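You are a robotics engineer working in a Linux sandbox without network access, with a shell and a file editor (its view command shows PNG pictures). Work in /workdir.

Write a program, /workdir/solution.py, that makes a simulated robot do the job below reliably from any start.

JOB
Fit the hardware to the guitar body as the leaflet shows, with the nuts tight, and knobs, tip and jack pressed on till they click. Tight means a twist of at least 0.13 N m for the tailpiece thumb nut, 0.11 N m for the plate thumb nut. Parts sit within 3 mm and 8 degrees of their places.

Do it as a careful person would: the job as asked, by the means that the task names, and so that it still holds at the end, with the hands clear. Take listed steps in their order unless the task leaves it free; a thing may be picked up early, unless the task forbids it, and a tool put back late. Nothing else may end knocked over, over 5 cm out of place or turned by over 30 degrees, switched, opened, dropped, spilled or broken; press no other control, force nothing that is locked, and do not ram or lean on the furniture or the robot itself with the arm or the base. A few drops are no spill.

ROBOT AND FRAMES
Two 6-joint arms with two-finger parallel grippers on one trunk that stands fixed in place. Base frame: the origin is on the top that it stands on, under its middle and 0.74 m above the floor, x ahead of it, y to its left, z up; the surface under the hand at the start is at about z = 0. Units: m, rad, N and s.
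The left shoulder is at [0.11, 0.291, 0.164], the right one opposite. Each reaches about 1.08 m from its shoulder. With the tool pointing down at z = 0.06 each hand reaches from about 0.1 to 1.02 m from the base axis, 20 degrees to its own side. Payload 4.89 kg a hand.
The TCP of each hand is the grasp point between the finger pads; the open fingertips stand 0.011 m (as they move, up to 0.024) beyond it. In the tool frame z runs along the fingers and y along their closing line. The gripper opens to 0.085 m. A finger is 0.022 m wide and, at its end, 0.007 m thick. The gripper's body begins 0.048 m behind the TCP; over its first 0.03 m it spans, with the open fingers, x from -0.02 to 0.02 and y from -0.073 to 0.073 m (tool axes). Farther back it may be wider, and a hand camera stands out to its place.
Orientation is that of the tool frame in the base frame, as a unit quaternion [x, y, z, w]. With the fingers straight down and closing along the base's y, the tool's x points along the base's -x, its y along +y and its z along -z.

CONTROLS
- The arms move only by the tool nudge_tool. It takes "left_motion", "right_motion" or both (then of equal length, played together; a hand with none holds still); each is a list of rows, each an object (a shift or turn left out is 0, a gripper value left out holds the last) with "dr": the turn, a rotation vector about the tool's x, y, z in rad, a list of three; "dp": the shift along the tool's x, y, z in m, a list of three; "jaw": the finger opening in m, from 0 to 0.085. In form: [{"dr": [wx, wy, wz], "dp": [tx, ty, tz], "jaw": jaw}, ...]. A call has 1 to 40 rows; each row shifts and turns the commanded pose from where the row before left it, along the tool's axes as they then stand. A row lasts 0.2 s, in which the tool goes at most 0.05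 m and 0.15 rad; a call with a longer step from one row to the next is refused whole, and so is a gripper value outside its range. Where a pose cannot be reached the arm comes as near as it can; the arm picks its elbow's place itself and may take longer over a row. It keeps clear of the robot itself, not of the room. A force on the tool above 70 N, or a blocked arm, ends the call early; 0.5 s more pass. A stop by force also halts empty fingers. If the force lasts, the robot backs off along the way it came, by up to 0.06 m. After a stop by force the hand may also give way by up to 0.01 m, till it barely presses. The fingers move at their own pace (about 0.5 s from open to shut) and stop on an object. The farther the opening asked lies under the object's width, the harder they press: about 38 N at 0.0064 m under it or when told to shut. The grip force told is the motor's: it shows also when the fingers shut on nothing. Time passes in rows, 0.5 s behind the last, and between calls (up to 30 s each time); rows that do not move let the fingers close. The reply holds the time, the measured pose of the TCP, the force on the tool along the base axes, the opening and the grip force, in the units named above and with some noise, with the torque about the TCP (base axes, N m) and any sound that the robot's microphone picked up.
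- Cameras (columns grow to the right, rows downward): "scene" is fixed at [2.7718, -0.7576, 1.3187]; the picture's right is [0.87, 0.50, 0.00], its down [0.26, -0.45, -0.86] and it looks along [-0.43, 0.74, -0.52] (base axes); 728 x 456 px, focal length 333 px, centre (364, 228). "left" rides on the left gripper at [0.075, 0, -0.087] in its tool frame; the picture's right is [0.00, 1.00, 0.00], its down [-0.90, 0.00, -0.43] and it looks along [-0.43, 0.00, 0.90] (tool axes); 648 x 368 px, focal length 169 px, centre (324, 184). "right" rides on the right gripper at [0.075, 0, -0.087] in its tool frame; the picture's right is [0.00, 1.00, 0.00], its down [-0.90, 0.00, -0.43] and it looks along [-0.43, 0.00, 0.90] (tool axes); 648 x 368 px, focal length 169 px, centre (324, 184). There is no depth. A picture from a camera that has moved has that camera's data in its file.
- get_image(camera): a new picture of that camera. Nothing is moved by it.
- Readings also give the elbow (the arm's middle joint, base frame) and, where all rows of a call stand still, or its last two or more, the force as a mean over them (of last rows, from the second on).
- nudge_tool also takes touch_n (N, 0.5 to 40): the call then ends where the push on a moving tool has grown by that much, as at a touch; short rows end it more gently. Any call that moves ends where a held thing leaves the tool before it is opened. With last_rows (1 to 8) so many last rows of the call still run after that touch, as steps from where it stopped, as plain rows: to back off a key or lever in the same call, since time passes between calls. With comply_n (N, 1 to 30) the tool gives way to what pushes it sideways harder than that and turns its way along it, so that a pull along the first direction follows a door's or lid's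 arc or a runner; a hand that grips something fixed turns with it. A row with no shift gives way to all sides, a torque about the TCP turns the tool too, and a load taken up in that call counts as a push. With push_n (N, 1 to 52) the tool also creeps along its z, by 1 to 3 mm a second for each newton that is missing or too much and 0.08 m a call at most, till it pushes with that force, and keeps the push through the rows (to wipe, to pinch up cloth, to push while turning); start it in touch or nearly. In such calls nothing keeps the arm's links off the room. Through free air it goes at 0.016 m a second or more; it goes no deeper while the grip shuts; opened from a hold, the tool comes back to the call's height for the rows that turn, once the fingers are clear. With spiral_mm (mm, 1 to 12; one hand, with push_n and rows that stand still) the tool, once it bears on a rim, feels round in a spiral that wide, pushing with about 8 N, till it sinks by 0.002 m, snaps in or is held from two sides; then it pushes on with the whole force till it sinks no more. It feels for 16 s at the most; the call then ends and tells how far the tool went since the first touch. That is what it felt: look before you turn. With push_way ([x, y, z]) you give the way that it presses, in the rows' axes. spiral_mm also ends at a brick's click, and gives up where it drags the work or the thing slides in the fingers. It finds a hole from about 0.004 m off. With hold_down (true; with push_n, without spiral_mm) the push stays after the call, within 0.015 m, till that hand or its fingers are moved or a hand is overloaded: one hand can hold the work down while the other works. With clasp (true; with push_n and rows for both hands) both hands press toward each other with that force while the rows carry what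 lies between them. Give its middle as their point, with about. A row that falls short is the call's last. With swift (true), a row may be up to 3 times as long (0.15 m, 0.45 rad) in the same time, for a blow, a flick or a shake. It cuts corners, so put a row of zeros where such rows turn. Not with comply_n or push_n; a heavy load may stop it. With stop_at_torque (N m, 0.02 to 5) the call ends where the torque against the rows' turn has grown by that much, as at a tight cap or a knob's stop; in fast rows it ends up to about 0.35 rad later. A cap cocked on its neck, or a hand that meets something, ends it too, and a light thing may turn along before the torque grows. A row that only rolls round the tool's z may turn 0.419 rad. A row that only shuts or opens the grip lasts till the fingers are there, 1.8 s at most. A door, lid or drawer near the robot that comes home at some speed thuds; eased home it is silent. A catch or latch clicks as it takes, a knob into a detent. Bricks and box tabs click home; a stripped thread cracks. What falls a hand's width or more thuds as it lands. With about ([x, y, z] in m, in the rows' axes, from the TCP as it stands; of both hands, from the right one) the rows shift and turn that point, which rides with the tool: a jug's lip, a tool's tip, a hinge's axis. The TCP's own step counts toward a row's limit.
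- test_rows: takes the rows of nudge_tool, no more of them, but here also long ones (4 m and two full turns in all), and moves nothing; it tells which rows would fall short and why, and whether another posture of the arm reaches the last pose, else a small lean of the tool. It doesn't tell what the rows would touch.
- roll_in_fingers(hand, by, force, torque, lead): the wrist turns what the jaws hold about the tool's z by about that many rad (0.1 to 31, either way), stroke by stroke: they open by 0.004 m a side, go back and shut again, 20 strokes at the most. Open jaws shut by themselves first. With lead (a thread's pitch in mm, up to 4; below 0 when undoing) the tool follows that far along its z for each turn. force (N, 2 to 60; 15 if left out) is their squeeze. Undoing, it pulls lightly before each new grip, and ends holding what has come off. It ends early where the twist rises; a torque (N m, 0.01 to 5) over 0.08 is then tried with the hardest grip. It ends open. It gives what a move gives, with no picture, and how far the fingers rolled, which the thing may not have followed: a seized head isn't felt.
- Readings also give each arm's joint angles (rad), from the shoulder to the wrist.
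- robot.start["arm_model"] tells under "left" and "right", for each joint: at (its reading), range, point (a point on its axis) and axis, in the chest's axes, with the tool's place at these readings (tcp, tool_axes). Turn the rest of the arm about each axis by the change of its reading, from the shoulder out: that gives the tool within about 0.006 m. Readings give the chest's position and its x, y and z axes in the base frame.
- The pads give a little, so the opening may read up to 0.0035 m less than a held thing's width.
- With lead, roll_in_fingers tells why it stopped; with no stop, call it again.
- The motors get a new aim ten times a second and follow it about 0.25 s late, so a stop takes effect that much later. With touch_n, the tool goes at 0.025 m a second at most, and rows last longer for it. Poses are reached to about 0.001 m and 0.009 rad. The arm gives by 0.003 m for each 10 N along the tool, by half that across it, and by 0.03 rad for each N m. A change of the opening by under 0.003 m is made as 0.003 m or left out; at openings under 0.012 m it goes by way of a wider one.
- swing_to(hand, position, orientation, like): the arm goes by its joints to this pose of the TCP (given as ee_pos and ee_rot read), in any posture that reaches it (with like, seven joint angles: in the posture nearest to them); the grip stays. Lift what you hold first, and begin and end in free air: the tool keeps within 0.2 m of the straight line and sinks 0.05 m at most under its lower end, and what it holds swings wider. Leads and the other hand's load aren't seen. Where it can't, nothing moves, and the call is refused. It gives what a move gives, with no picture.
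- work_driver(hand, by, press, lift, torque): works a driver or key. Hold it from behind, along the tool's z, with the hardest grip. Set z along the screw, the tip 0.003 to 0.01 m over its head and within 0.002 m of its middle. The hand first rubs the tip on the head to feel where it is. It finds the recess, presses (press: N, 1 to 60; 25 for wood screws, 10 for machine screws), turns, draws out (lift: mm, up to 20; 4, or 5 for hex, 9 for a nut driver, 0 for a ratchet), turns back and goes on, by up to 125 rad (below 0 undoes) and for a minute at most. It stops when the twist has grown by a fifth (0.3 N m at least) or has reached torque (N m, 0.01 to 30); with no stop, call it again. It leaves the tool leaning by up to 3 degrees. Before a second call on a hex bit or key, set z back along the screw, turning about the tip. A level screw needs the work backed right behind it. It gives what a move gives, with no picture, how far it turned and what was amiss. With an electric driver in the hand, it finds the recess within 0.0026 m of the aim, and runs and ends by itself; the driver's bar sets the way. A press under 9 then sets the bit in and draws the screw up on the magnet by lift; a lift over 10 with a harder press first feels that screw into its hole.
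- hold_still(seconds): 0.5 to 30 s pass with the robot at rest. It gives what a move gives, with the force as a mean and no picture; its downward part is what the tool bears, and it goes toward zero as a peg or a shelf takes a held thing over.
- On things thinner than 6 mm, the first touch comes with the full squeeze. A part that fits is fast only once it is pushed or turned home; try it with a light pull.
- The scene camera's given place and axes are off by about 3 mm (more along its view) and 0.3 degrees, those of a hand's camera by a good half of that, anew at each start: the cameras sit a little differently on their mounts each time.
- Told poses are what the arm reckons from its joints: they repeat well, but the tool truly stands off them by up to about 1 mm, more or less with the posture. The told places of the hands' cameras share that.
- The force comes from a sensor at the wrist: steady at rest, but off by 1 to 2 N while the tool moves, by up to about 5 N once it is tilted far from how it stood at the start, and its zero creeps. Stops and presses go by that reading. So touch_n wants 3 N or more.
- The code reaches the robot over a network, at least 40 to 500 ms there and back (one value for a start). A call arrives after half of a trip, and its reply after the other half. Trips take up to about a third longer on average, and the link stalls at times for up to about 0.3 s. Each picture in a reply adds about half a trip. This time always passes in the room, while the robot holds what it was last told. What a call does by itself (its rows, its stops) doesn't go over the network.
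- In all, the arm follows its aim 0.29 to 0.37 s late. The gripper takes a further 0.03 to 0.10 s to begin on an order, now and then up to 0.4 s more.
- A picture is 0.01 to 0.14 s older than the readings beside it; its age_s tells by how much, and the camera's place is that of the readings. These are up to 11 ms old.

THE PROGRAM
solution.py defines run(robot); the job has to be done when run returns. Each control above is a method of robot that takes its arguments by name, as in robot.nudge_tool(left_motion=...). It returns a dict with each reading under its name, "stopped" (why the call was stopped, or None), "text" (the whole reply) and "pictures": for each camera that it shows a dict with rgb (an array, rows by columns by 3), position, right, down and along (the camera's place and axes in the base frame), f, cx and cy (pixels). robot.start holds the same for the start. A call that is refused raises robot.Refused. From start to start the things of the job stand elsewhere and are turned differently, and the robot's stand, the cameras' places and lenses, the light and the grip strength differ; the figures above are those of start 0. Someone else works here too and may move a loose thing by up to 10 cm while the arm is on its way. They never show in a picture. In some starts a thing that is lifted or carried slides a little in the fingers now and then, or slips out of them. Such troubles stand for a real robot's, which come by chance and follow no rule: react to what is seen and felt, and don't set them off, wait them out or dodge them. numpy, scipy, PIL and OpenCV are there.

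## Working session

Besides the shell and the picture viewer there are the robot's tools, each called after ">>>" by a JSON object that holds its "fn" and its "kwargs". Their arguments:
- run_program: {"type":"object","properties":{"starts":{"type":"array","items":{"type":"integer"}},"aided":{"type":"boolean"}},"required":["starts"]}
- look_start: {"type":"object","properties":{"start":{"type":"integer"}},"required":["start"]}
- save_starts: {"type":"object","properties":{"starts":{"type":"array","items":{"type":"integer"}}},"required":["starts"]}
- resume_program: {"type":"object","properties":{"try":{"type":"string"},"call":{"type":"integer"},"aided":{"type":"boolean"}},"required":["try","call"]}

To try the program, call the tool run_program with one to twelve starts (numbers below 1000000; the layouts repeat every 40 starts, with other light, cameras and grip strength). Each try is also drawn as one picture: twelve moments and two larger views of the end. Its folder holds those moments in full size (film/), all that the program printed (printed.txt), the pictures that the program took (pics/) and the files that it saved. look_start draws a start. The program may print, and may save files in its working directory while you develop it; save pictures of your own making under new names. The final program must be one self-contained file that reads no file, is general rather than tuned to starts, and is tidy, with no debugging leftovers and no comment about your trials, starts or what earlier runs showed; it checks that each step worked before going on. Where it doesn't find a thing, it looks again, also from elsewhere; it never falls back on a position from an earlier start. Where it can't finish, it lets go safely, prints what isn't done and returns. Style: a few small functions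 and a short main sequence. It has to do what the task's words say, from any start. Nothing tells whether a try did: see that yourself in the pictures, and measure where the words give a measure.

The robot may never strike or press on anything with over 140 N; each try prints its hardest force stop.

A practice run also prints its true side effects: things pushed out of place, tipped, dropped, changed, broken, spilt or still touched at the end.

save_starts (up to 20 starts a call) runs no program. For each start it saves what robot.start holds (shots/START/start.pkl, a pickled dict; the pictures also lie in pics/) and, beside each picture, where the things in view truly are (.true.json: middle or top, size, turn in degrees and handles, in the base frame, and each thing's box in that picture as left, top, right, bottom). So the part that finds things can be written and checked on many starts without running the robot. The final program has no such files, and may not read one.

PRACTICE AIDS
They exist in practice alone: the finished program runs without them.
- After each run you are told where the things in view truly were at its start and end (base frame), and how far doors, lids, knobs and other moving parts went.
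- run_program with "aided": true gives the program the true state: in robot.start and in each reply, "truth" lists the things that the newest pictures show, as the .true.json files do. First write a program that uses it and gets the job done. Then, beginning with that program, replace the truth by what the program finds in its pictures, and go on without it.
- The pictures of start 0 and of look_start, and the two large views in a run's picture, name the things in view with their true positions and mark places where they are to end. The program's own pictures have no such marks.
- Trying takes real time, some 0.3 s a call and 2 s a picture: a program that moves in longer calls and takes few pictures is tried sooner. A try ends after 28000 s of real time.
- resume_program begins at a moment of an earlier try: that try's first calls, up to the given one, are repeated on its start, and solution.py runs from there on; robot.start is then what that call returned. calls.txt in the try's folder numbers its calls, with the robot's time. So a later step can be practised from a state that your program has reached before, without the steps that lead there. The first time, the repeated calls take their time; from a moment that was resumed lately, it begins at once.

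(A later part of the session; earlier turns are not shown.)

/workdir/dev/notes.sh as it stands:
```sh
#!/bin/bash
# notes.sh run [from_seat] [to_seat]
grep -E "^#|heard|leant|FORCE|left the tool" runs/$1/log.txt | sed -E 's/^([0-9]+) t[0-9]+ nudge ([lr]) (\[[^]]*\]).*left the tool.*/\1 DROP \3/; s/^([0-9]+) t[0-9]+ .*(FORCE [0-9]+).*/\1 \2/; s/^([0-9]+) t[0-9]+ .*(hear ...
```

```bash
cd /workdir; for s in 17 1 33 15; do echo "=== $s"; bash dev/notes.sh 030_start$s 9 9 | cut -c1-3800; done
```

```text
=== 17
===== 9 tailpiece thumb nut t1986|773 sight 18 +----|777 see 41 1.21 /0.30 [399 37 -29] tilt 0 e[1 1 -1] tt0|779 measure 0.72|781 touch 0.6|783 pick l 17.6 at [0 0 -1]|784 DROP [542.1 459.6 120.3]|784 TROUBLE a part slipped from the fingers [542 460 120]|790 see 42 0.00|800 sight 19 -----|804 see 43 0.10 /0.08 [262 -37 -28] tilt 92 [0.4 0.9 0.5] e[-0 167 -49] tt0|808 see 44 0.09 /0.09 [262 -10 -28] tilt 88 [0.4 0.8 0.5] e[54 53 6] tt90|812 see 45 0.15 /0.26 [44 38 21] tilt 90 [0.5 0.7 0.5] e[-78 -50 -0] tt0|816 see 46 0.13 /0.17 [45 36 19] tilt 91 [0.5 0.6 0.5] e[-76 -49 -3] tt0|820 see 47 0.26 /0.36 [46 -37 17] tilt 90 [0.6 0.9 0.5] e[-3 -49 -4] tt0|824 see 48 0.14 /0.29 [47 -37 15] tilt 89 [0.5 0.8 0.5] e[-3 -48 -6] tt0|828 see 49 0.11 /0.10 [3 5 18] tilt 0 [0.5 0.7 0] e[-45 -91 -4] tt0|828 sight 20 -----|832 see 50 0.16 /0.09 [331 -76 -29] tilt 0 [0.6 0.4 3.4] |836 see 51 0.20 /0.14 [421 114 -25] tilt 90 [0.5 0.8 0.5] e[-69 214 9] tt90|840 see 52 0.20 /0.17 [420 117 -34] tilt 90 [0.4 0.9 1.6] |844 see 53 0.09 /0.09 [267 -11 -34] tilt 100 [0.4 0.9 0.5] e[55 59 0] tt90|848 see 54 0.08 /0.06 [263 -69 -23] tilt 84 [0.3 0.9 0.5] e[32 168 -45] tt0|852 see 55 0.09 /0.08 [248 91 -28] tilt 91 [0.4 0.9 0.5] e[-48 40 6] tt90|864 sight 21 -+---|868 see 56 0.11 /0.10 [328 -74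 -25] tilt 90 [0.5 0.5 0.5] |872 see 57 0.23 /0.17 [210 41 -34] tilt 90 [0.6 0.7 0.5] e[2 1 0] tt90|876 see 58 0.18 /0.10 [210 41 -34] tilt 90 [0.6 0.5 3.1] e[-79 115 -56] tt0|880 see 59 0.06 /0.06 [262 -69 -26] tilt 86 [0.3 0.8 0.5] e[32 167 -47] tt0|884 see 60 0.10 /0.09 [249 25 -27] tilt 86 [0.4 0.8 0.5] e[18 41 8] tt90|888 see 61 0.21 /0.19 [420 113 -25] tilt 90 [0.6 0.7 0.5] e[-68 213 9] tt90|892 see 62 0.30 /0.17 [428 115 -34] tilt 79 [0.5 0.9 4.3] |894 touch 11.5|896 TROUBLE the fingers did not close on a part |902 see 63 0.22 /0.13 [421 112 -25] tilt 90 [0.6 0.7 0.5] e[-67 214 9] tt90|906 see 64 0.19 /0.17 [425 116 -36] tilt 90 [0.5 1 0.9] |916 sight 22 -----|920 see 65 0.22 /0.17 [421 112 -25] tilt 90 [0.6 0.7 0.5] e[-67 213 9] tt90|924 see 66 0.15 /0.11 [430 114 -34] tilt 90 [0.4 0.9 0.7] |928 see 67 0.11 /0.06 [533 215 -25] tilt 90 [0.4 0.8 0.5] e[-169 326 9] tt90|932 see 68 0.10 /0.08 [556 220 -25] tilt 90 [0.3 1 0.5] e[-174 349 9] tt90|936 see 69 0.09 /0.08 [564 223 -29] tilt 76 [0.4 0.8 0.5] e[-177 357 5] tt90|940 see 70 0.25 /0.18 [424 116 -30] tilt 89 [0.6 0.9 0.5] e[-71 216 5] tt90|944 see 71 0.20 /0.18 [426 112 -34] tilt 90 [0.5 0.9 0.8] e[-148 332 -56] tt0|944 sight 23 -+---|948 see 72 0.12 /0.08 [329 -82 -38] tilt 0 [0.5 0.4 2.4] |952 see 73 0.18 /0.16 [210 41 -33] tilt 84 [0.6 0.6 0.9] e[2 1 2] tt90|956 see 74 0.17 /0.11 [214 46 -25] tilt 90 [0.5 0.8 0.5] e[-84 119 -47] tt0|960 see 75 0.09 /0.05 [261 -74 -22] tilt 82 [0.4 0.9 0.5] e[36 166 -44] tt0|964 see 76 0.09 /0.08 [247 19 -25] tilt 90 [0.4 0.8 0.5] e[24 39 9] tt90|968 see 77 0.23 /0.23 [421 112 -26] tilt 93 [0.6 0.8 0.5] e[-67 213 8] tt90|972 see 78 0.16 /0.13 [425 112 -34] tilt 92 [0.4 0.9 1.5] |984 sight 24 ---+-|988 see 79 0.10 /0.09 [329 -80 -29] tilt 0 [0.4 0.4 2.9] |992 see 80 0.24 /0.21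 [420 112 -26] tilt 88 [0.7 0.7 0.5] e[-67 213 8] tt90|996 see 81 0.31 /0.15 [422 115 -34] tilt 90 [0.5 0.9 2.6] |1000 see 82 0.05 /0.05 [262 14 -34] tilt 90 [0.3 0.9 0.3] e[30 54 0] tt90|1004 see 83 0.19 /0.16 [212 44 -34] tilt 90 [0.5 0.8 0.5] e[-1 4 0] tt90|1008 see 84 0.19 /0.12 [211 42 -34] tilt 90 [0.4 0.8 2.1] e[1 3 0] tt90|1012 see 85 0.05 /0.05 [260 -74 -27] tilt 88 [0.3 0.8 0.5] e[36 164 -48] tt0|1014 touch 7.4|1015 FORCE 70|1016 TROUBLE the fingers did not close on a part |1022 see 86 0.19 /0.15 [418 112 -26] tilt 91 [0.6 0.8 0.5] e[-67 210 8] tt90|1026 see 87 0.15 /0.15 [425 113 -34] tilt 90 [0.4 0.9 0.5] |1036 sight 25 -----|1040 see 88 0.19 /0.15 [417 115 -34] tilt 90 [0.5 0.9 0.5] e[-70 210
=== 1
===== 9 tailpiece thumb nut t1249|546 sight 13 +----|550 see 29 1.08 /0.21 [274 -170 -29] tilt 0 e[2 2 -1] tt0|552 measure 0.89|554 touch -0.5|556 pick l 17.8 at [0 0 -1]|557 DROP [649.2 378.9 121.2]|557 TROUBLE a part slipped from the fingers [649 379 120]|563 see 30 0.00|573 sight 14 +----|577 see 31 0.96 /0.23 [208 -96 -38] tilt 0 e[2 2 -1] tt180|579 measure 0.53|581 touch 4.2|583 TROUBLE the fingers did not close on a part |589 see 32 0.96 /0.21 [208 -95 -38] tilt 0 |591 touch 15.9|592 TROUBLE the fingers did not close on a part |598 see 33 0.85 /0.18 [208 -95 -38] tilt 0 |600 touch 4.0|602 TROUBLE the fingers did not close on a part |608 see 34 0.99 /0.24 [208 -97 -38] tilt 0 |610 touch 4.3|612 TROUBLE the fingers did not close on a part |618 see 35 0.94 /0.26 [206 -100 -38] tilt 0 e[1 2 -1] tt180|620 touch 4.5|621 TROUBLE the fingers did not close on a part |627 see 36 0.36 /0.17 [206 -100 -38] tilt 0 [0.7 1 5.6] e[1 2 -1] tt180|637 sight 15 +----|641 see 37 0.53 /0.25 [206 -100 -38] tilt 0 e[1 2 -1] tt180|643 touch 4.3|645 TROUBLE the fingers did not close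 on a part |651 see 38 0.47 /0.23 [205 -103 -38] tilt 0 e[1 2 -1] tt180|653 touch 4.3|655 TROUBLE the fingers did not close on a part |661 see 39 0.51 /0.25 [203 -106 -38] tilt 0 |663 touch 4.6|664 TROUBLE the fingers did not close on a part |670 see 40 0.54 /0.22 [203 -106 -38] tilt 0 |672 touch 4.2|674 TROUBLE the fingers did not close on a part |680 see 41 0.46 /0.21 [204 -107 -38] tilt 0 |682 touch 4.3|684 TROUBLE the fingers did not close on a part |690 see 42 0.54 /0.25 [200 -111 -38] tilt 0 e[2 1 -1] tt180|692 touch 4.3|693 FORCE 70|694 TROUBLE the fingers did not close on a part |700 see 43 0.47 /0.24 [196 -118 -38] tilt 0 e[2 2 -1] tt180|702 measure 0.64|704 touch 4.2|705 FORCE 70|706 TROUBLE the fingers did not close on a part |712 see 44 1.03 /0.18 [195 -120 -38] tilt 0 |714 touch 4.1|716 TROUBLE the fingers did not close on a part |722 see 45 0.94 /0.24 [192 -123 -38] tilt 0 e[1 1 -1] tt180|724 measure 0.93|726 touch 4.0|728 TROUBLE the fingers did not close on a part |734 see 46 1.08 /0.25 [191 -126 -38] tilt 0 e[2 1 -1] tt180|736 touch 4.1|738 TROUBLE the fingers did not close on a part |744 see 47 0.47 /0.29 [191 -126 -38] tilt 0 e[1 2 -1] tt180|746 touch 4.2|748 TROUBLE the fingers did not close on a part |754 see 48 0.60 /0.26 [188 -131 -38] tilt 0 |756 measure 0.6|758 touch 4.3|760 TROUBLE the fingers did not close on a part |766 see 49 0.55 /0.14 [185 -134 -38] tilt 0 e[2 2 -1] tt180|768 touch 4.4|770 TROUBLE the fingers did not close on a part |776 see 50 0.54 /0.25 [186 -134 -38] tilt 0 |778 touch 4.5|779 TROUBLE the fingers did not close on a part |785 see 51 0.56 /0.17 [186 -134 -38] tilt 0 |787 touch 4.2|789 TROUBLE the fingers did not close on a part |795 see 52 0.59 /0.25 [186 -133 -38] tilt 0 |797 touch -0.6|799 pick l 17.8 at [0 0 -1]|801 touch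 -0.3|803 relaid|807 see 53 0.89 /0.15 [172 3 5] tilt 0 e[2 2 -0] tt180|809 measure 0.95|811 touch -0.3|813 pick l 18.9 at [0 0 -2]|815 check 0.97 [-0.1 -0.3]|817 touch 2.7|818 spiral 10 [-1.4 -0.5 -8.5] found|820 landed|824 touch -0.7|829 touch -0.5|830 not home|834 see 54 0.53 /0.18 [96 41 22] tilt 0 e[1 1 0] tt180|836 measure 0.95|838 touch -0.3|840 pick l 17.8 at [0 0 -2]|842 check 0.93 [0.1 -0.3]|850 touch 1.5|851 touch -2.4|853 landed|857 touch -0.6|862 touch -0.6|863 not home|867 see 55 0.48 /0.29 [96 41 22] tilt 0 e[2 2 0] tt180|869 measure 0.87|871 touch -0.4|873 pick l 17.8 at [0 0 -2]|875 check 0.94 [-0.3 0.2]|882 touch 1.4|883 touch -2.9|885 landed|885 TROUBLE the tailpiece thumb nut could not be found or fitted 
=== 33
===== 9 tailpiece thumb nut t1745|880 sight 22 -----|884 see 75 0.16 /0.13 [412 10 -24] tilt 97 [0.5 0.9 0.5] |888 see 76 0.17 /0.11 [412 10 -23] tilt 98 [0.4 0.9 3.7] |892 see 77 0.09 /0.08 [404 -140 -29] tilt 90 [0.5 0.4 0.5] |896 see 78 0.07 /0.07 [269 -6 -27] tilt 102 [0.3 0.8 0.5] |900 see 79 0.10 /0.09 [252 -97 -24] tilt 97 [0.4 0.8 0.5] |904 see 80 0.08 /0.06 [254 -63 -26] tilt 92 [0.3 0.9 0.5] |916 sight 23 -----|920 see 81 0.59 /0.30 [208 -81 -38] tilt 0 |922 touch 4.2|924 TROUBLE the fingers did not close on a part |930 see 82 0.71 /0.22 [211 -77 -38] tilt 0 e[-1 1 -1] tt180|932 touch 4.2|934 TROUBLE the fingers did not close on a part |940 see 83 0.81 /0.35 [211 -77 -38] tilt 0 e[-1 1 -1] tt180|942 touch 4.0|944 TROUBLE the fingers did not close on a part |950 see 84 0.78 /0.33 [213 -73 -38] tilt 0 e[-1 1 -1] tt180|952 touch 4.2|954 TROUBLE the fingers did not close on a part |960 see 85 0.73 /0.41 [213 -69 -38] tilt 0 e[-0 0 -1] tt180|962 touch 3.9|964 pick l 17.6 at [0 6 -1]|965 DROP [552.2 371.9 96.8]|965 TROUBLE a part slipped from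 the fingers [552 372 97]|971 see 86 0.00|981 sight 24 +----|985 see 87 1.13 /0.29 [191 -31 5] tilt 0 e[-0 0 -0] tt180|987 measure 0.78|989 touch -0.6|991 pick l 17.6 at [0 0 -2]|992 DROP [547.1 329.8 120.2]|992 TROUBLE a part slipped from the fingers [547 330 120]|998 see 88 0.91 /0.22 [152 -2 5] tilt 0 e[-1 1 -0] tt180|1000 measure 0.95|1002 touch -0.2|1004 pick l 18.4 at [0 0 -2]|1006 check 0.94 [-0 0.2]|1015 touch -2.2|1017 landed|1021 touch -0.5|1026 touch -0.6|1027 not home|1031 see 89 0.63 /0.31 [97 41 22] tilt 0 e[-0 0 0] tt180|1033 measure 0.69|1035 touch 0.0|1037 pick l 17.6 at [0 0 -2]|1039 check 0.97 [-0.4 -0.3]|1046 touch 1.8|1047 touch -2.6|1049 landed|1053 touch -0.5|1058 touch -0.6|1059 not home|1063 see 90 0.62 /0.34 [97 41 22] tilt 0 e[-1 0 0] tt180|1065 measure 0.82|1067 touch 0.9|1069 pick l 17.6 at [0 0 -2]|1071 check 0.95 [-0.1 0.2]|1076 touch 1.8|1077 touch -2.5|1079 landed|1083 touch -0.5|1088 touch -0.6|1089 not home|1093 see 91 0.51 /0.32 [97 41 22] tilt 0 e[-0 1 0] tt180|1095 measure 0.95|1097 touch -0.2|1099 pick l 17.6 at [0 0 -2]|1101 check 0.97 [-0.3 0.7]|1103 touch -2.7|1105 landed|1109 touch -0.7|1114 touch -0.6|1115 not home|1119 see 92 0.59 /0.29 [96 42 22] tilt 0 e[-1 0 0] tt180|1121 measure 0.8|1123 touch -0.6|1125 pick l 17.6 at [0 0 -2]|1127 check 0.97 [-0.5 -0.4]|1132 touch 1.7|1133 touch -1.9|1135 landed|1139 touch -0.7|1144 touch -0.6|1145 not home|1149 see 93 0.57 /0.28 [96 41 22] tilt 0 e[-1 1 0] tt180|1151 measure 0.76|1153 touch -0.8|1155 pick l 17.6 at [0 0 -2]|1157 check 0.97 [-0.3 -0]|1161 touch 2.0|1162 spiral 10 [-0.1 -0.2 -8.4] found|1164 landed|1168 touch -0.5|1173 touch -0.4|1174 not home|1178 see 94 0.62 /0.33 [96 41 22] tilt 0 e[-1 1 0] tt180|1180 measure 0.85|1182 touch -0.1|1184 pick l 17.6 at [0 0 -2]|1186 check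 0.95 [-0.1 0.4]|1190 touch -2.2|1192 landed|1196 touch -0.5|1201 touch -0.5|1202 not home|1206 see 95 0.58 /0.31 [96 41 22] tilt 0 e[-0 1 0] tt180|1208 measure 0.72|1210 touch 0.1|1212 pick l 17.6 at [0 0 -2]|1214 check 0.96 [-0.2 -0.2]|1220 touch -2.8|1222 landed|1226 touch -0.5|1231 touch -0.6|1232 not home|1236 see 96 0.62 /0.18 [96 41 22] tilt 0 e[-1 1 0] tt180|1238 measure 0.7|1240 touch 1.4|1242 pick l 17.6 at [0 0 -2]|1244 check 0.96 [-0.2 -0.3]|1246 touch 2.0|1247 spiral 10 [-0.1 0 -9] found|1249 landed|1253 touch -0.5|1258 touch -0.6|1259 not home|1263 see 97 0.66 /0.31 [96 41 22] tilt 0 e[-0 0 0] tt180|1265 measure 0.72|1267 touch -0.9|1269 pick l 17.6 at [0 0 -2]|1271 check 0.97 [-0.3 0.1]|1273 touch -3.4|1275 landed|1279 touch -0.8|1284 touch -0.4|1285 not home|1289 see 98 0.62 /0.25 [96 41 22] tilt 0 e[-0 1 0] tt180|1291 measure 0.75|1293 touch -0.9|1295 pick l 17.6 at [0 0 -2]|1297 check 0.95 [-0.1 -0.2]|1299 
=== 15
===== 9 tailpiece thumb nut t1845|789 sight 16 -----|793 see 50 0.12 /0.12 [368 58 -25] tilt 90 [0.5 0.5 0.5] e[-119 31 0] tt90|797 see 51 0.08 /0.08 [371 61 -29] tilt 0 [0.4 0.4 2.7] e[-123 35 -3] tt90|801 see 52 0.11 /0.08 [313 128 -26] tilt 95 [0.4 0.8 0.5] e[-190 -22 -0] tt90|805 see 53 0.10 /0.07 [253 -71 -23] tilt 87 [0.4 0.9 0.5] e[7 -85 3] tt90|809 see 54 0.10 /0.09 [254 90 -34] tilt 90 [0.4 0.9 0.5] e[-153 -82 -9] tt90|813 see 55 0.07 /0.04 [253 19 -27] tilt 95 [0.3 0.9 0.5] e[-83 -84 -2] tt90|825 sight 17 +----|829 see 56 0.45 /0.32 [338 -63 -25] tilt 90 e[1 -0 0] tt90|833 see 57 0.35 /0.32 [338 -63 -25] tilt 90 [0.5 0.9 4] e[1 -0 0] tt90|837 see 58 0.11 /0.07 [371 61 -38] tilt 0 [0.5 0.4 2.6] e[-122 35 -12] tt90|841 see 59 0.16 /0.14 [317 134 -36] tilt 83 [0.5 0.7 1.4] e[-197 -18 -10] tt90|845 see 60 0.12 /0.08 [316 134 -34] tilt 99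 [0.4 0.8 4.5] e[-197 -19 -9] tt90|849 see 61 0.13 /0.11 [272 -67 -34] tilt 90 [0.3 0.9 4.4] e[4 -67 -9] tt90|853 see 62 0.10 /0.08 [264 -72 -34] tilt 90 [0.3 0.9 4.2] e[9 -75 -9] tt90|857 see 63 0.06 /0.06 [253 -13 -27] tilt 92 [0.3 0.9 0.5] e[-51 -84 -1] tt90|859 touch 0.6|861 pick l 17.6 at [5 0 -7]|863 touch 0.5|865 relaid|869 see 64 1.13 /0.20 [171 5 5] tilt 0 e[0 -0 -0] tt180|871 measure 0.95|873 touch -0.1|875 pick l 18.4 at [0 0 -2]|876 DROP [549.6 370.2 119.9]|876 TROUBLE a part slipped from the fingers [550 370 120]|882 see 65 1.18 /0.14 [143 14 5] tilt 0 e[1 -0 -0] tt180|884 measure 0.95|886 touch -0.4|888 pick l 17.6 at [0 0 -2]|890 check 0.97 [0.3 0.2]|894 touch 2.1|895 spiral 10 [-0.3 0.3 -8.6] found|897 landed|901 touch -0.3|906 touch -0.5|907 not home|911 see 66 0.69 /0.29 [97 40 22] tilt 0 e[1 -0 0] tt180|913 measure 0.75|915 touch -0.2|917 pick l 18.9 at [0 0 -2]|919 check 0.95 [0.1 0.4]|922 touch 1.9|923 touch -2.3|925 landed|929 touch -0.5|934 touch -0.5|935 not home|939 see 67 0.47 /0.20 [97 41 22] tilt 0 e[1 0 0] tt180|941 measure 0.88|943 touch -0.5|945 pick l 17.6 at [0 0 -2]|947 check 0.97 [0.2 0.3]|954 touch -3.2|956 landed|960 touch -0.6|965 touch -0.5|966 not home|970 see 68 0.51 /0.27 [97 41 22] tilt 0 e[0 -0 0] tt180|972 measure 0.85|974 touch -0.6|976 pick l 18.9 at [0 0 -2]|978 check 0.96 [0.4 0.7]|981 touch -2.5|983 landed|987 touch -0.7|992 touch -0.7|993 not home|997 see 69 0.54 /0.23 [97 41 22] tilt 0 e[1 -0 0] tt180|999 measure 0.81|1001 touch -0.7|1003 pick l 18.9 at [0 0 -2]|1005 check 0.95 [0.4 0.3]|1007 touch -2.6|1009 landed|1013 touch -0.5|1018 touch -0.3|1019 not home|1023 see 70 0.54 /0.21 [97 41 22] tilt 0 e[1 0 0] tt180|1025 measure 0.86|1027 touch -1.2|1029 pick l 18.9 at [0 0 -2]|1031 check 0.96 [0.6 0.6]|1041 touch 2.0|1042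 spiral 10 [1.2 -0.7 -8.4] found|1044 landed|1048 touch -0.5|1053 touch -0.7|1054 not home|1058 see 71 0.65 /0.27 [97 41 22] tilt 0 e[1 -0 0] tt180|1060 measure 0.82|1062 touch -0.3|1064 pick l 17.6 at [0 0 -2]|1066 check 0.96 [0.4 0.5]|1072 touch 1.8|1073 touch -2.5|1075 landed|1079 touch -0.6|1084 touch -0.5|1085 not home|1089 see 72 0.57 /0.29 [97 40 22] tilt 0 e[1 0 0] tt180|1091 measure 0.91|1093 touch -0.3|1095 pick l 18.9 at [0 0 -2]|1097 check 0.97 [0.1 0.7]|1099 touch -1.4|1101 landed|1105 touch -0.6|1110 touch -0.5|1111 not home|1115 see 73 0.58 /0.24 [96 40 22] tilt 0 e[1 -0 0] tt180|1117 measure 0.88|1119 touch -0.4|1121 pick l 18.9 at [0 0 -2]|1123 check 0.96 [0.7 0.4]|1133 touch -1.9|1135 landed|1139 touch -0.6|1144 touch -0.8|1145 not home|1149 see 74 0.57 /0.28 [97 40 22] tilt 0 e[1 0 0] tt180|1151 measure 0.85|1153 touch -0.2|1155 pick l 18.9 at [0 0 -2]|1157 check 0.96 [0.5 0.4]|1160 touch -3.6|1162 landed|1166 touch -0.6|1171 touch -0.5|1172 not home|1176 see 75 0.54 /0.23 [96 41 22] tilt 0 e[0 -0 0] tt180|1178 measure 0.91|1180 touch -0.2|1182 pick l 17.6 at [0 0 -2]|1184 check 0.97 [0.6 0.5]|1186 touch -
```

```bash
cd /workdir; cat src/a_core.py src/b_arm.py
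```

```text
"""Fits the hardware to the guitar body, in the order of the leaflet."""
from contextlib import suppress
from itertools import product

import cv2
import numpy as np
from numpy.lib.stride_tricks import sliding_window_view
from scipy.interpolate import CubicSpline
from scipy.spatial.transform import Rotation

MM = 0.001
X, Y, Z = np.eye(3)
DOWN = np.diag([-1.0, 1.0, -1.0])


class Trouble(Exception):
    """A step did not work. If a part was dropped, place tells where."""

    def __init__(self, text, place=None):
        super().__init__(text)
        self.place = place


# ---------------------------------------------------------------- geometry

def rot(vector):
    return Rotation.from_rotvec(vector).as_matrix()


def rotvec(matrix):
    return Rotation.from_matrix(matrix).as_rotvec()


def wrap(angle):
    return (angle + np.pi) % (2 * np.pi) - np.pi


def unit(vectors):
    return vectors / np.linalg.norm(vectors, axis=-1, keepdims=True)


def twist_and_lean(matrix):
    """Splits a rotation into a turn about the vertical and the lean that follows it."""
    quat = Rotation.from_matrix(matrix).as_quat()
    twist = wrap(2 * np.arctan2(quat[2], quat[3]))
    return twist, rotvec(matrix @ rot(-twist * Z))


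class Pose:
    def __init__(self, p=(0, 0, 0), R=np.eye(3)):
        self.p, self.R = np.array(p, float), np.array(R, float)

    def __matmul__(self, other):
        if isinstance(other, Pose):
            return Pose(self @ other.p, self.R @ other.R)
        return np.asarray(other) @ self.R.T + self.p

    def __add__(self, shift):
        return Pose(self.p + shift, self.R)

    def inv(self):
        return Pose(-self.p @ self.R, self.R.T)

    def at_height(self, z):
        return Pose([*self.p[:2], z], self.R)

    @property
    def yaw(self):
        return np.arctan2(self.R[1, 0], self.R[0, 0])


def level(p, yaw=0.0):
    return Pose(p, rot(yaw * Z))


def pointing_down(p, yaw=0.0):
    """A tool pose; the fingers close across the direction yaw, and the camera is behind."""
    return Pose(p, rot(yaw * Z) @ DOWN)


class Outline:
    """Edge points and the ways along the edge; the outside is on the right hand, seen from above."""

    def __init__(self, points, ways):
        self.points, self.ways = np.reshape(points, (-1, 3)), np.reshape(ways, (-1, 3))

    def __add__(self, other):
        return Outline(np.vstack([self.points, other.points]), np.vstack([self.ways, other.ways]))

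    def __neg__(self):
        return Outline(self.points, -self.ways)

    def moved(self, pose):
        return Outline(pose @ self.points, self.ways @ pose.R.T)

    def cast(self, eye):
        here = cast(self.points, eye)
        return Outline(here, unit(cast(self.points + MM * self.ways, eye) - here + 1e-12))


def cast(points, eye):
    """Points as an eye sees them on the plane z = 0."""
    return eye + (points - eye) * eye[2] / (eye[2] - points[:, 2:])


def mm(*values):
    return np.array(values) * MM


def along(corners, spacing):
    """Evenly spaced points on the lines from corner to corner."""
    steps = np.diff(corners, axis=0)
    ends = np.cumsum([0, *np.linalg.norm(steps, axis=1)])
    count = max(2, round(ends[-1] / spacing))
    lengths = (np.arange(count) + 0.5) * ends[-1] / count
    line = np.searchsorted(ends, lengths) - 1
    return Outline(corners[line] + (lengths - ends[line])[:, None] * unit(steps[line]), unit(steps[line]))


def rounded(length, width, radius, z=0, x=0, y=0):
    """The corners of a rounded rectangle, or of a circle, from measures in mm."""
    angles = (np.arange(32) + 0.5) * np.pi / 16
    arc = np.column_stack([np.cos(angles), np.sin(angles), np.zeros(32)])
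    return (radius * arc + np.sign(arc) * [length / 2 - radius, width / 2 - radius, 0] + [x, y, z]) * MM


def around(corners, spacing):
    return along(np.vstack([corners, corners[:1]]), spacing)


def silhouette(pieces, eye, spacing):
    """The outline that convex pieces show to an eye."""
    ahead = unit(np.vstack(pieces).mean(axis=0) - eye)
    across = unit(np.cross(ahead, np.eye(3)[abs(ahead).argmin()]))

    def flat(points):
        local = (points - eye) @ np.column_stack([across, np.cross(across, ahead), ahead])
        return (local[:, :2] / local[:, 2:]).astype(np.float32)

    hulls = [piece[cv2.convexHull(flat(piece), returnPoints=False).ravel()] for piece in pieces]
    outlines = []
    for hull in hulls:
        edge = around(hull, spacing)
        shown = np.ones(len(edge.points), bool)
        for other in (flat(other) for other in hulls if other is not hull):
            way, to = unit(np.roll(other, -1, axis=0) - other), flat(edge.points)[:, None] - other
            shown &= (way[:, 0] * to[..., 1] - way[:, 1] * to[..., 0]).min(axis=1) < 0.3 * MM / np.linalg.norm(eye)
        outlines.append(Outline(edge.points[shown], edge.ways[shown]))
    return sum(outlines[1:], outlines[0])


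# ---------------------------------------------------------------- pictures

CLEAR_ROWS = 196    # the fingers show below this row of a hand camera


class View:
    """A picture of a hand camera, corrected for the camera's mount and colour cast.

    colours holds, as logarithms, the brightness against the bench top, the redness and the yellowness.
    """

    def __init__(self, picture, mount, balance, zero=0.0):
        self.rgb = picture['rgb'][:CLEAR_ROWS] * np.float32(balance)
        logs = cv2.GaussianBlur(np.log((self.rgb + 10) / 138), (0, 0), 0.5)
        self.colours = logs @ np.float32([[1 / 3, 1, 0], [1 / 3, -1, 1], [1 / 3, 0, -1]])
        axes = np.column_stack([picture['right'], picture['down'], picture['along']])
        self.camera = Pose(picture['position'] - zero * Z, rot(rotvec(axes))) @ mount
        self.f, self.centre = picture['f'], np.array([picture['cx'], picture['cy']]) - 0.5

    def pixels(self, points, camera=None):
        local = (camera or self.camera).inv() @ points
        return self.centre + self.f * local[..., :2] / np.maximum(local[..., 2:], MM)

    def shows(self, point, margin=0):
        return np.all(abs(self.pixels(point) - [self.centre[0], CLEAR_ROWS / 2]) < [self.centre[0] - margin, CLEAR_ROWS / 2 - margin])

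    def plan(self, image, points):
        """The image's values at an array of points."""
        pixels = self.pixels(points)
        return read(image, pixels if pixels.ndim == 3 else pixels[None]).reshape(*pixels.shape[:-1], -1)


def read(image, pixels):
    """The image's values at a 2-D array of pixels; NaN outside of it."""
    values = cv2.remap(image, pixels.astype(np.float32), None, cv2.INTER_LINEAR, borderValue=[np.nan] * 4)
    return values.reshape(*pixels.shape[:2], -1)


def blueness(view):
    return view.rgb[..., 2] - view.rgb[..., 0]


def brightness(view):
    return 60 * np.log(view.rgb.mean(axis=2) + 10)


def grid(centre, half_x, half_y, cell):
    xs, ys = (np.arange(-round(h / cell), round(h / cell) + 1) * cell for h in (half_x, half_y))
    return np.stack(np.meshgrid(xs, ys, [0.0], indexing='ij'), -1)[:, :, 0] + centre


def edge_field(image, contrast):
    """Edges as complex numbers of size up to 1. The angle is the way in which a grey image falls, or twice the
    direction across an edge in a colour image."""
    down, right = np.gradient(image, axis=(0, 1))
    slope = np.nan_to_num(down + 1j * right).astype(np.complex64)
    power = (abs(slope) ** 2).sum(axis=2) + contrast ** 2
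    return -slope[..., 0] / np.sqrt(power) if image.shape[2] == 1 else (slope ** 2).sum(axis=2) / power


def stamp(field, points, cell, margin):
    """For each point, the field's values at that offset from each cell that lies within the field's margin."""
    offsets = np.clip(np.round(points[:, :2] / cell).astype(int), -margin, margin) + margin
    return sliding_window_view(field, np.subtract(field.shape, 2 * margin))[offsets[:, 0], offsets[:, 1]]


def outward(outline):
    return (outline.ways[:, 1] - 1j * outline.ways[:, 0]).astype(np.complex64)


def sides(outline, yaw):
    """Four rows that tell which of the points face ahead, left, back and right."""
    return np.round((np.angle(outward(outline)) - yaw) / (np.pi / 2)) % 4 == np.arange(4)[:, None]


def find_edges(view, image, outline, camera, reach, contrast):
    """Where, within reach pixels of each point, the image falls most steeply outwards (changes most, if in colour)."""
    at = view.pixels(outline.points, camera)
    way = unit(view.pixels(outline.points + MM * outline.ways, camera) - at + 1e-9) @ [[0, 1], [-1, 0]]
    steps = np.arange(-reach - 1, reach + 1.01, 0.25)
    profile = read(image, at[:, None] + steps[:, None] * way[:, None])
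    fall = profile[:, :-8] - profile[:, 8:]
    fall = np.nan_to_num(fall[..., 0] if fall.shape[2] == 1 else np.linalg.norm(fall, axis=2))
    peak = fall.argmax(axis=1)
    top = fall.max(axis=1)
    weight = np.maximum(fall - 0.6 * top[:, None], 0) * (abs(np.arange(fall.shape[1]) - peak[:, None]) <= 5)
    offset = weight @ steps[4:-4] / (weight.sum(axis=1) + 1e-9)
    seen = np.isfinite(profile).all(axis=(1, 2))
    found = seen & (top > contrast) & (peak > 0) & (peak < fall.shape[1] - 1)
    return seen, found, at + offset[:, None] * way, way


def match(views, channel, shape, pose, play, reaches, contrast, mount_play=(0,) * 6):
    """Moves a pose (and the camera's mount) till a shape lies on the edges in the views.

    shape gives the outline for an eye's place in its frame; play tells how far each of x, y, z and the turns
    about its own axes may be off. Blur makes a thing look a little fatter or thinner, which is allowed for.
    Returns the pose, the share of the outline that was met on all sides, and the change to the mount.
    """
    play = np.concatenate([play, mount_play, [0.2]])
    free = play > 0
    images = [cv2.GaussianBlur(channel(view), (0, 0), 0.6) for view in views]

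    def unpack(values):
        change = np.zeros(13)
        change[free] = values * play[free]
        return Pose(pose.p + change[:3], pose.R @ rot(change[3:6])), Pose(change[6:9], rot(change[9:12]))

    def misses(values):
        placed, mount = unpack(values)
        return np.concatenate([((view.pixels(placed @ point, view.camera @ mount) - pixel) * way).sum(axis=1)
                               for view, (point, pixel, way) in zip(views, edges)]) + values[-1] * play[-1]

    values = np.zeros(free.sum())
    for reach in reaches:
        (placed, mount), edges, shown, facing = unpack(values), [], 0, []
        for view, image in zip(views, images):
            outline = shape(placed.inv() @ view.camera.p).moved(placed)
            seen, found, pixels, ways = find_edges(view, image, outline, view.camera @ mount, reach, contrast)
            edges.append((placed.inv() @ outline.points[found], pixels[found], ways[found]))
            shown += sides(outline, placed.yaw)[:, seen].sum(axis=1)
            facing.append(sides(outline, placed.yaw)[:, found])
        miss = misses(values)
        slopes = np.column_stack([misses(values + 0.01 * e) - miss for e in np.eye(len(values))]) / 0.01
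        for _ in range(5):
            weighted = slopes.T / (1 + (miss / (0.2 * reach)) ** 2) / 0.4 ** 2
            values = values - np.linalg.solve(weighted @ slopes + np.eye(len(values)), weighted @ miss + values)
            miss = misses(values)
    placed, mount = unpack(values)
    met = np.hstack(facing)[:, abs(miss) < 0.7].sum(axis=1)
    return placed, np.prod((met + 0.5) / (shown + 1)) ** 0.25, mount


# ---------------------------------------------------------------- arms

UPPER_ARM, FOREARM, SHOULDER_Z, SIDE_STEP, WRIST, HAND = 0.425, 0.392, 0.164, 0.134, 0.1, 0.242
CAMERA = np.array([0.075, 0, -0.087])
OPEN = 0.085


def finger_tips(opening):
    """How far the fingertips stand beyond the TCP."""
    return np.interp(opening, [0, 0.02, 0.035, 0.05, 0.06, 0.085], [0.024, 0.0242, 0.0233, 0.021, 0.0189, 0.011])


class Arm:
    def __init__(self, robot, side):
        self.robot, self.side = robot, side
        self.inward = -1 if side == 'left' else 1
        self.base = np.array([*robot.start['arm_model'][side]['point'][0][:2], SHOULDER_Z])
        self.mount, self.balance, self.zero, self.fastened = Pose(), np.ones(3), 0.0, False
        self.take(robot.start)

    def take(self, reply, aim=None):
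        """Notes the readings. The arm lands a little off its aim, so the aim is reckoned as a running mean."""
        def value(name):
            return np.array(reply[f'{self.side}_{name}'])
        self.pose = Pose(value('ee_pos') - self.zero * Z, Rotation.from_quat(value('ee_rot')).as_matrix())
        self.opening, self.joints = value('width'), value('joint angles')
        self.holding = value('grip_force') > 8 and self.opening > 4 * MM
        self.stopped = reply['stopped']
        self.fastened |= 'snap' in reply['text'].partition('heard')[2]
        way = np.linalg.norm(aim.p - self.aim.p) if aim else 0
        self.arrived = aim and not self.stopped and np.linalg.norm(self.pose.p - aim.p) < 2.5 * MM + 0.015 * way
        self.trust = 1 - 1 / (1.05 + self.trust + (way / 0.06) ** 2) if self.arrived else 1
        aim = aim or self.pose
        self.aim = Pose(aim.p + self.trust * (self.pose.p - aim.p), rot(self.trust * rotvec(self.pose.R @ aim.R.T)) @ aim.R)

    def nudge(self, rows, aim=None, **options):
        self.take(self.robot.nudge_tool(**{f'{self.side}_motion': rows}, **options), aim)

    def look(self):
        return View(self.robot.get_image(camera=self.side)['pictures'][self.side], self.mount, self.balance, self.zero)

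    def bearing(self, pose):
        """The direction in which the arm stretches out to a pose."""
        x, y = (pose @ (-HAND * Z) - self.base)[:2]
        return np.arctan2(y, x) - self.inward * np.arcsin(min(SIDE_STEP / np.hypot(x, y), 1))

    def wrist_link(self, pose):
        """The direction of the link that carries the hand."""
        return unit(np.cross(pose.R[:, 2], rot(self.bearing(pose) * Z) @ Y))

    def wrist_turn(self, pose):
        x, y, _ = -self.wrist_link(pose) @ pose.R
        return np.arctan2(y, x)

    def balls(self, pose):
        """Centres and radii of balls that cover arm and hand at a pose; None if it is out of reach."""
        ahead = rot(self.bearing(pose) * Z) @ X
        aside = self.inward * np.cross(Z, ahead)
        head = pose @ (-HAND * Z)
        wrist = head - WRIST * self.wrist_link(pose) - SIDE_STEP * aside
        span = np.linalg.norm(wrist - self.base)
        if not 0.15 < span < UPPER_ARM + FOREARM - 0.015 or abs(self.wrist_turn(pose)) > 2.9:
            return None
        rise = (np.arctan2((wrist - self.base)[2], (wrist - self.base) @ ahead)
                + np.arccos((span ** 2 + UPPER_ARM ** 2 - FOREARM ** 2) / (2 * span * UPPER_ARM)))
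        elbow = self.base + UPPER_ARM * (np.cos(rise) * ahead + np.sin(rise) * Z)
        links = [(self.base, self.base + 0.158 * aside, 0.06), (self.base + SIDE_STEP * aside, elbow + SIDE_STEP * aside, 0.054), (elbow, wrist, 0.045),
                 (wrist, wrist + SIDE_STEP * aside, 0.045), (head, pose @ (-0.11 * Z), 0.045),
                 (pose @ [0, -0.055, -0.065], pose @ [0, 0.055, -0.065], 0.022),
                 (pose @ (CAMERA - 0.02 * Y - 0.01 * Z), pose @ (CAMERA + 0.02 * Y - 0.01 * Z), 0.025)]
        return (np.vstack([np.linspace(a, b, 20) for a, b, _ in links]), np.repeat([r for _, _, r in links], 20))

    def path(self, start, goal, step):
        """Poses on the straight way to a goal; the wrist turns the way round that its stops allow."""
        (twist, lean), (end_twist, end_lean) = twist_and_lean(start.R @ DOWN), twist_and_lean(goal.R @ DOWN)
        spin = self.wrist_turn(goal) - self.wrist_turn(start) + wrap(self.bearing(goal) - self.bearing(start))
        spin += wrap(end_twist - twist - spin)
        count = int(max(np.linalg.norm(goal.p - start.p) / step, (abs(spin) + np.linalg.norm(end_lean - lean)) / 0.14))
        return [Pose(start.p + t * (goal.p - start.p), rot(lean + t * (end_lean - lean)) @ rot((twist + t * spin) * Z) @ DOWN)
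                for t in np.linspace(0, 1, count + 2)[1:]]

    def follow(self, goals, jaw=None, step=0.045, **options):
        poses = [self.aim]
        for goal in goals:
            poses += self.path(poses[-1], goal, step)
        rows = [{'dp': (a.inv() @ b.p).tolist(), 'dr': rotvec(a.R.T @ b.R).tolist()} for a, b in zip(poses, poses[1:])]
        if jaw is not None:
            rows[0]['jaw'] = float(min(jaw, OPEN))
        for first in range(0, len(rows), 40):
            self.nudge(rows[first:first + 40], poses[:first + 41][-1], **options)
            if self.stopped:
                break

    def go(self, *goals, **options):
        carrying = self.holding and options.get('jaw') is None
        self.follow(goals, **options)
        if not self.arrived and not self.stopped:
            self.follow(goals[-1:], **options)
        if carrying and not self.holding:
            raise Trouble('a part slipped from the fingers', Pose(self.pose.p, self.pose.R @ DOWN))
        if not self.arrived:
            raise Trouble(f'the {self.side} arm did not get there ({self.stopped or "out of reach"})')

    def settle(self, goal):
        """Bobs up and down till the tool stands squarely over a goal."""
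        self.go(goal, step=0.015)
        for slack in (0.25, 0.25, 0.25, 0.3, 0.3, 0.35, 0.35, 0.4):
            if np.linalg.norm((self.pose.p - goal.p)[:2]) < slack * MM:
                break
            self.go(goal + 4 * MM * Z, goal)

    def touch(self, goal, beyond, way=-Z, force=5):
        """Goes straight on along a way, till a little beyond a goal or till something is felt. Returns how far short
        of the goal it ended."""
        self.follow([self.aim + ((goal.p - self.aim.p) @ way + beyond) * way], step=1.5 * MM, touch_n=force)
        return (goal.p - self.pose.p) @ way

    def push(self, force, rows, **options):
        self.nudge([{}] * rows, push_n=force, **options)

    def rise(self, height=0.04):
        """Straight up in one row, which also takes back what is left of a push."""
        self.nudge([{'dp': (height * self.pose.R[2]).tolist()}])

    def jaw(self, opening):
        self.nudge([{'jaw': float(np.clip(opening, 0, OPEN))}], self.aim)

    def elbow_up(self):
        """Swings an arm that stands bent over backwards into the usual posture."""
        if abs(wrap(self.inward * self.joints[0] - self.bearing(self.pose))) < 0.3:
            return
        self.go(pointing_down(self.base + [0.026, -0.22 * self.inward, 0.26]))
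        for ahead, out, up in ((0.36, 0, 0.26), (0.3, 0, 0.3), (0.25, -0.05, 0.3), (0.36, 0.05, 0.3), (0.36, 0.2, 0.24)):
            goal = pointing_down(self.base + [ahead, -out * self.inward, up])
            like = [self.inward * self.bearing(goal), -0.3, 0, 1.7, 1.4, np.pi / 2, -self.inward * self.wrist_turn(goal)]
            try:
                return self.take(self.robot.swing_to(hand=self.side, position=goal.p.tolist(), like=like,
                                                     orientation=Rotation.from_matrix(goal.R).as_quat().tolist()))
            except self.robot.Refused:
                continue
        raise Trouble(f'the {self.side} arm could not be unfolded')
```

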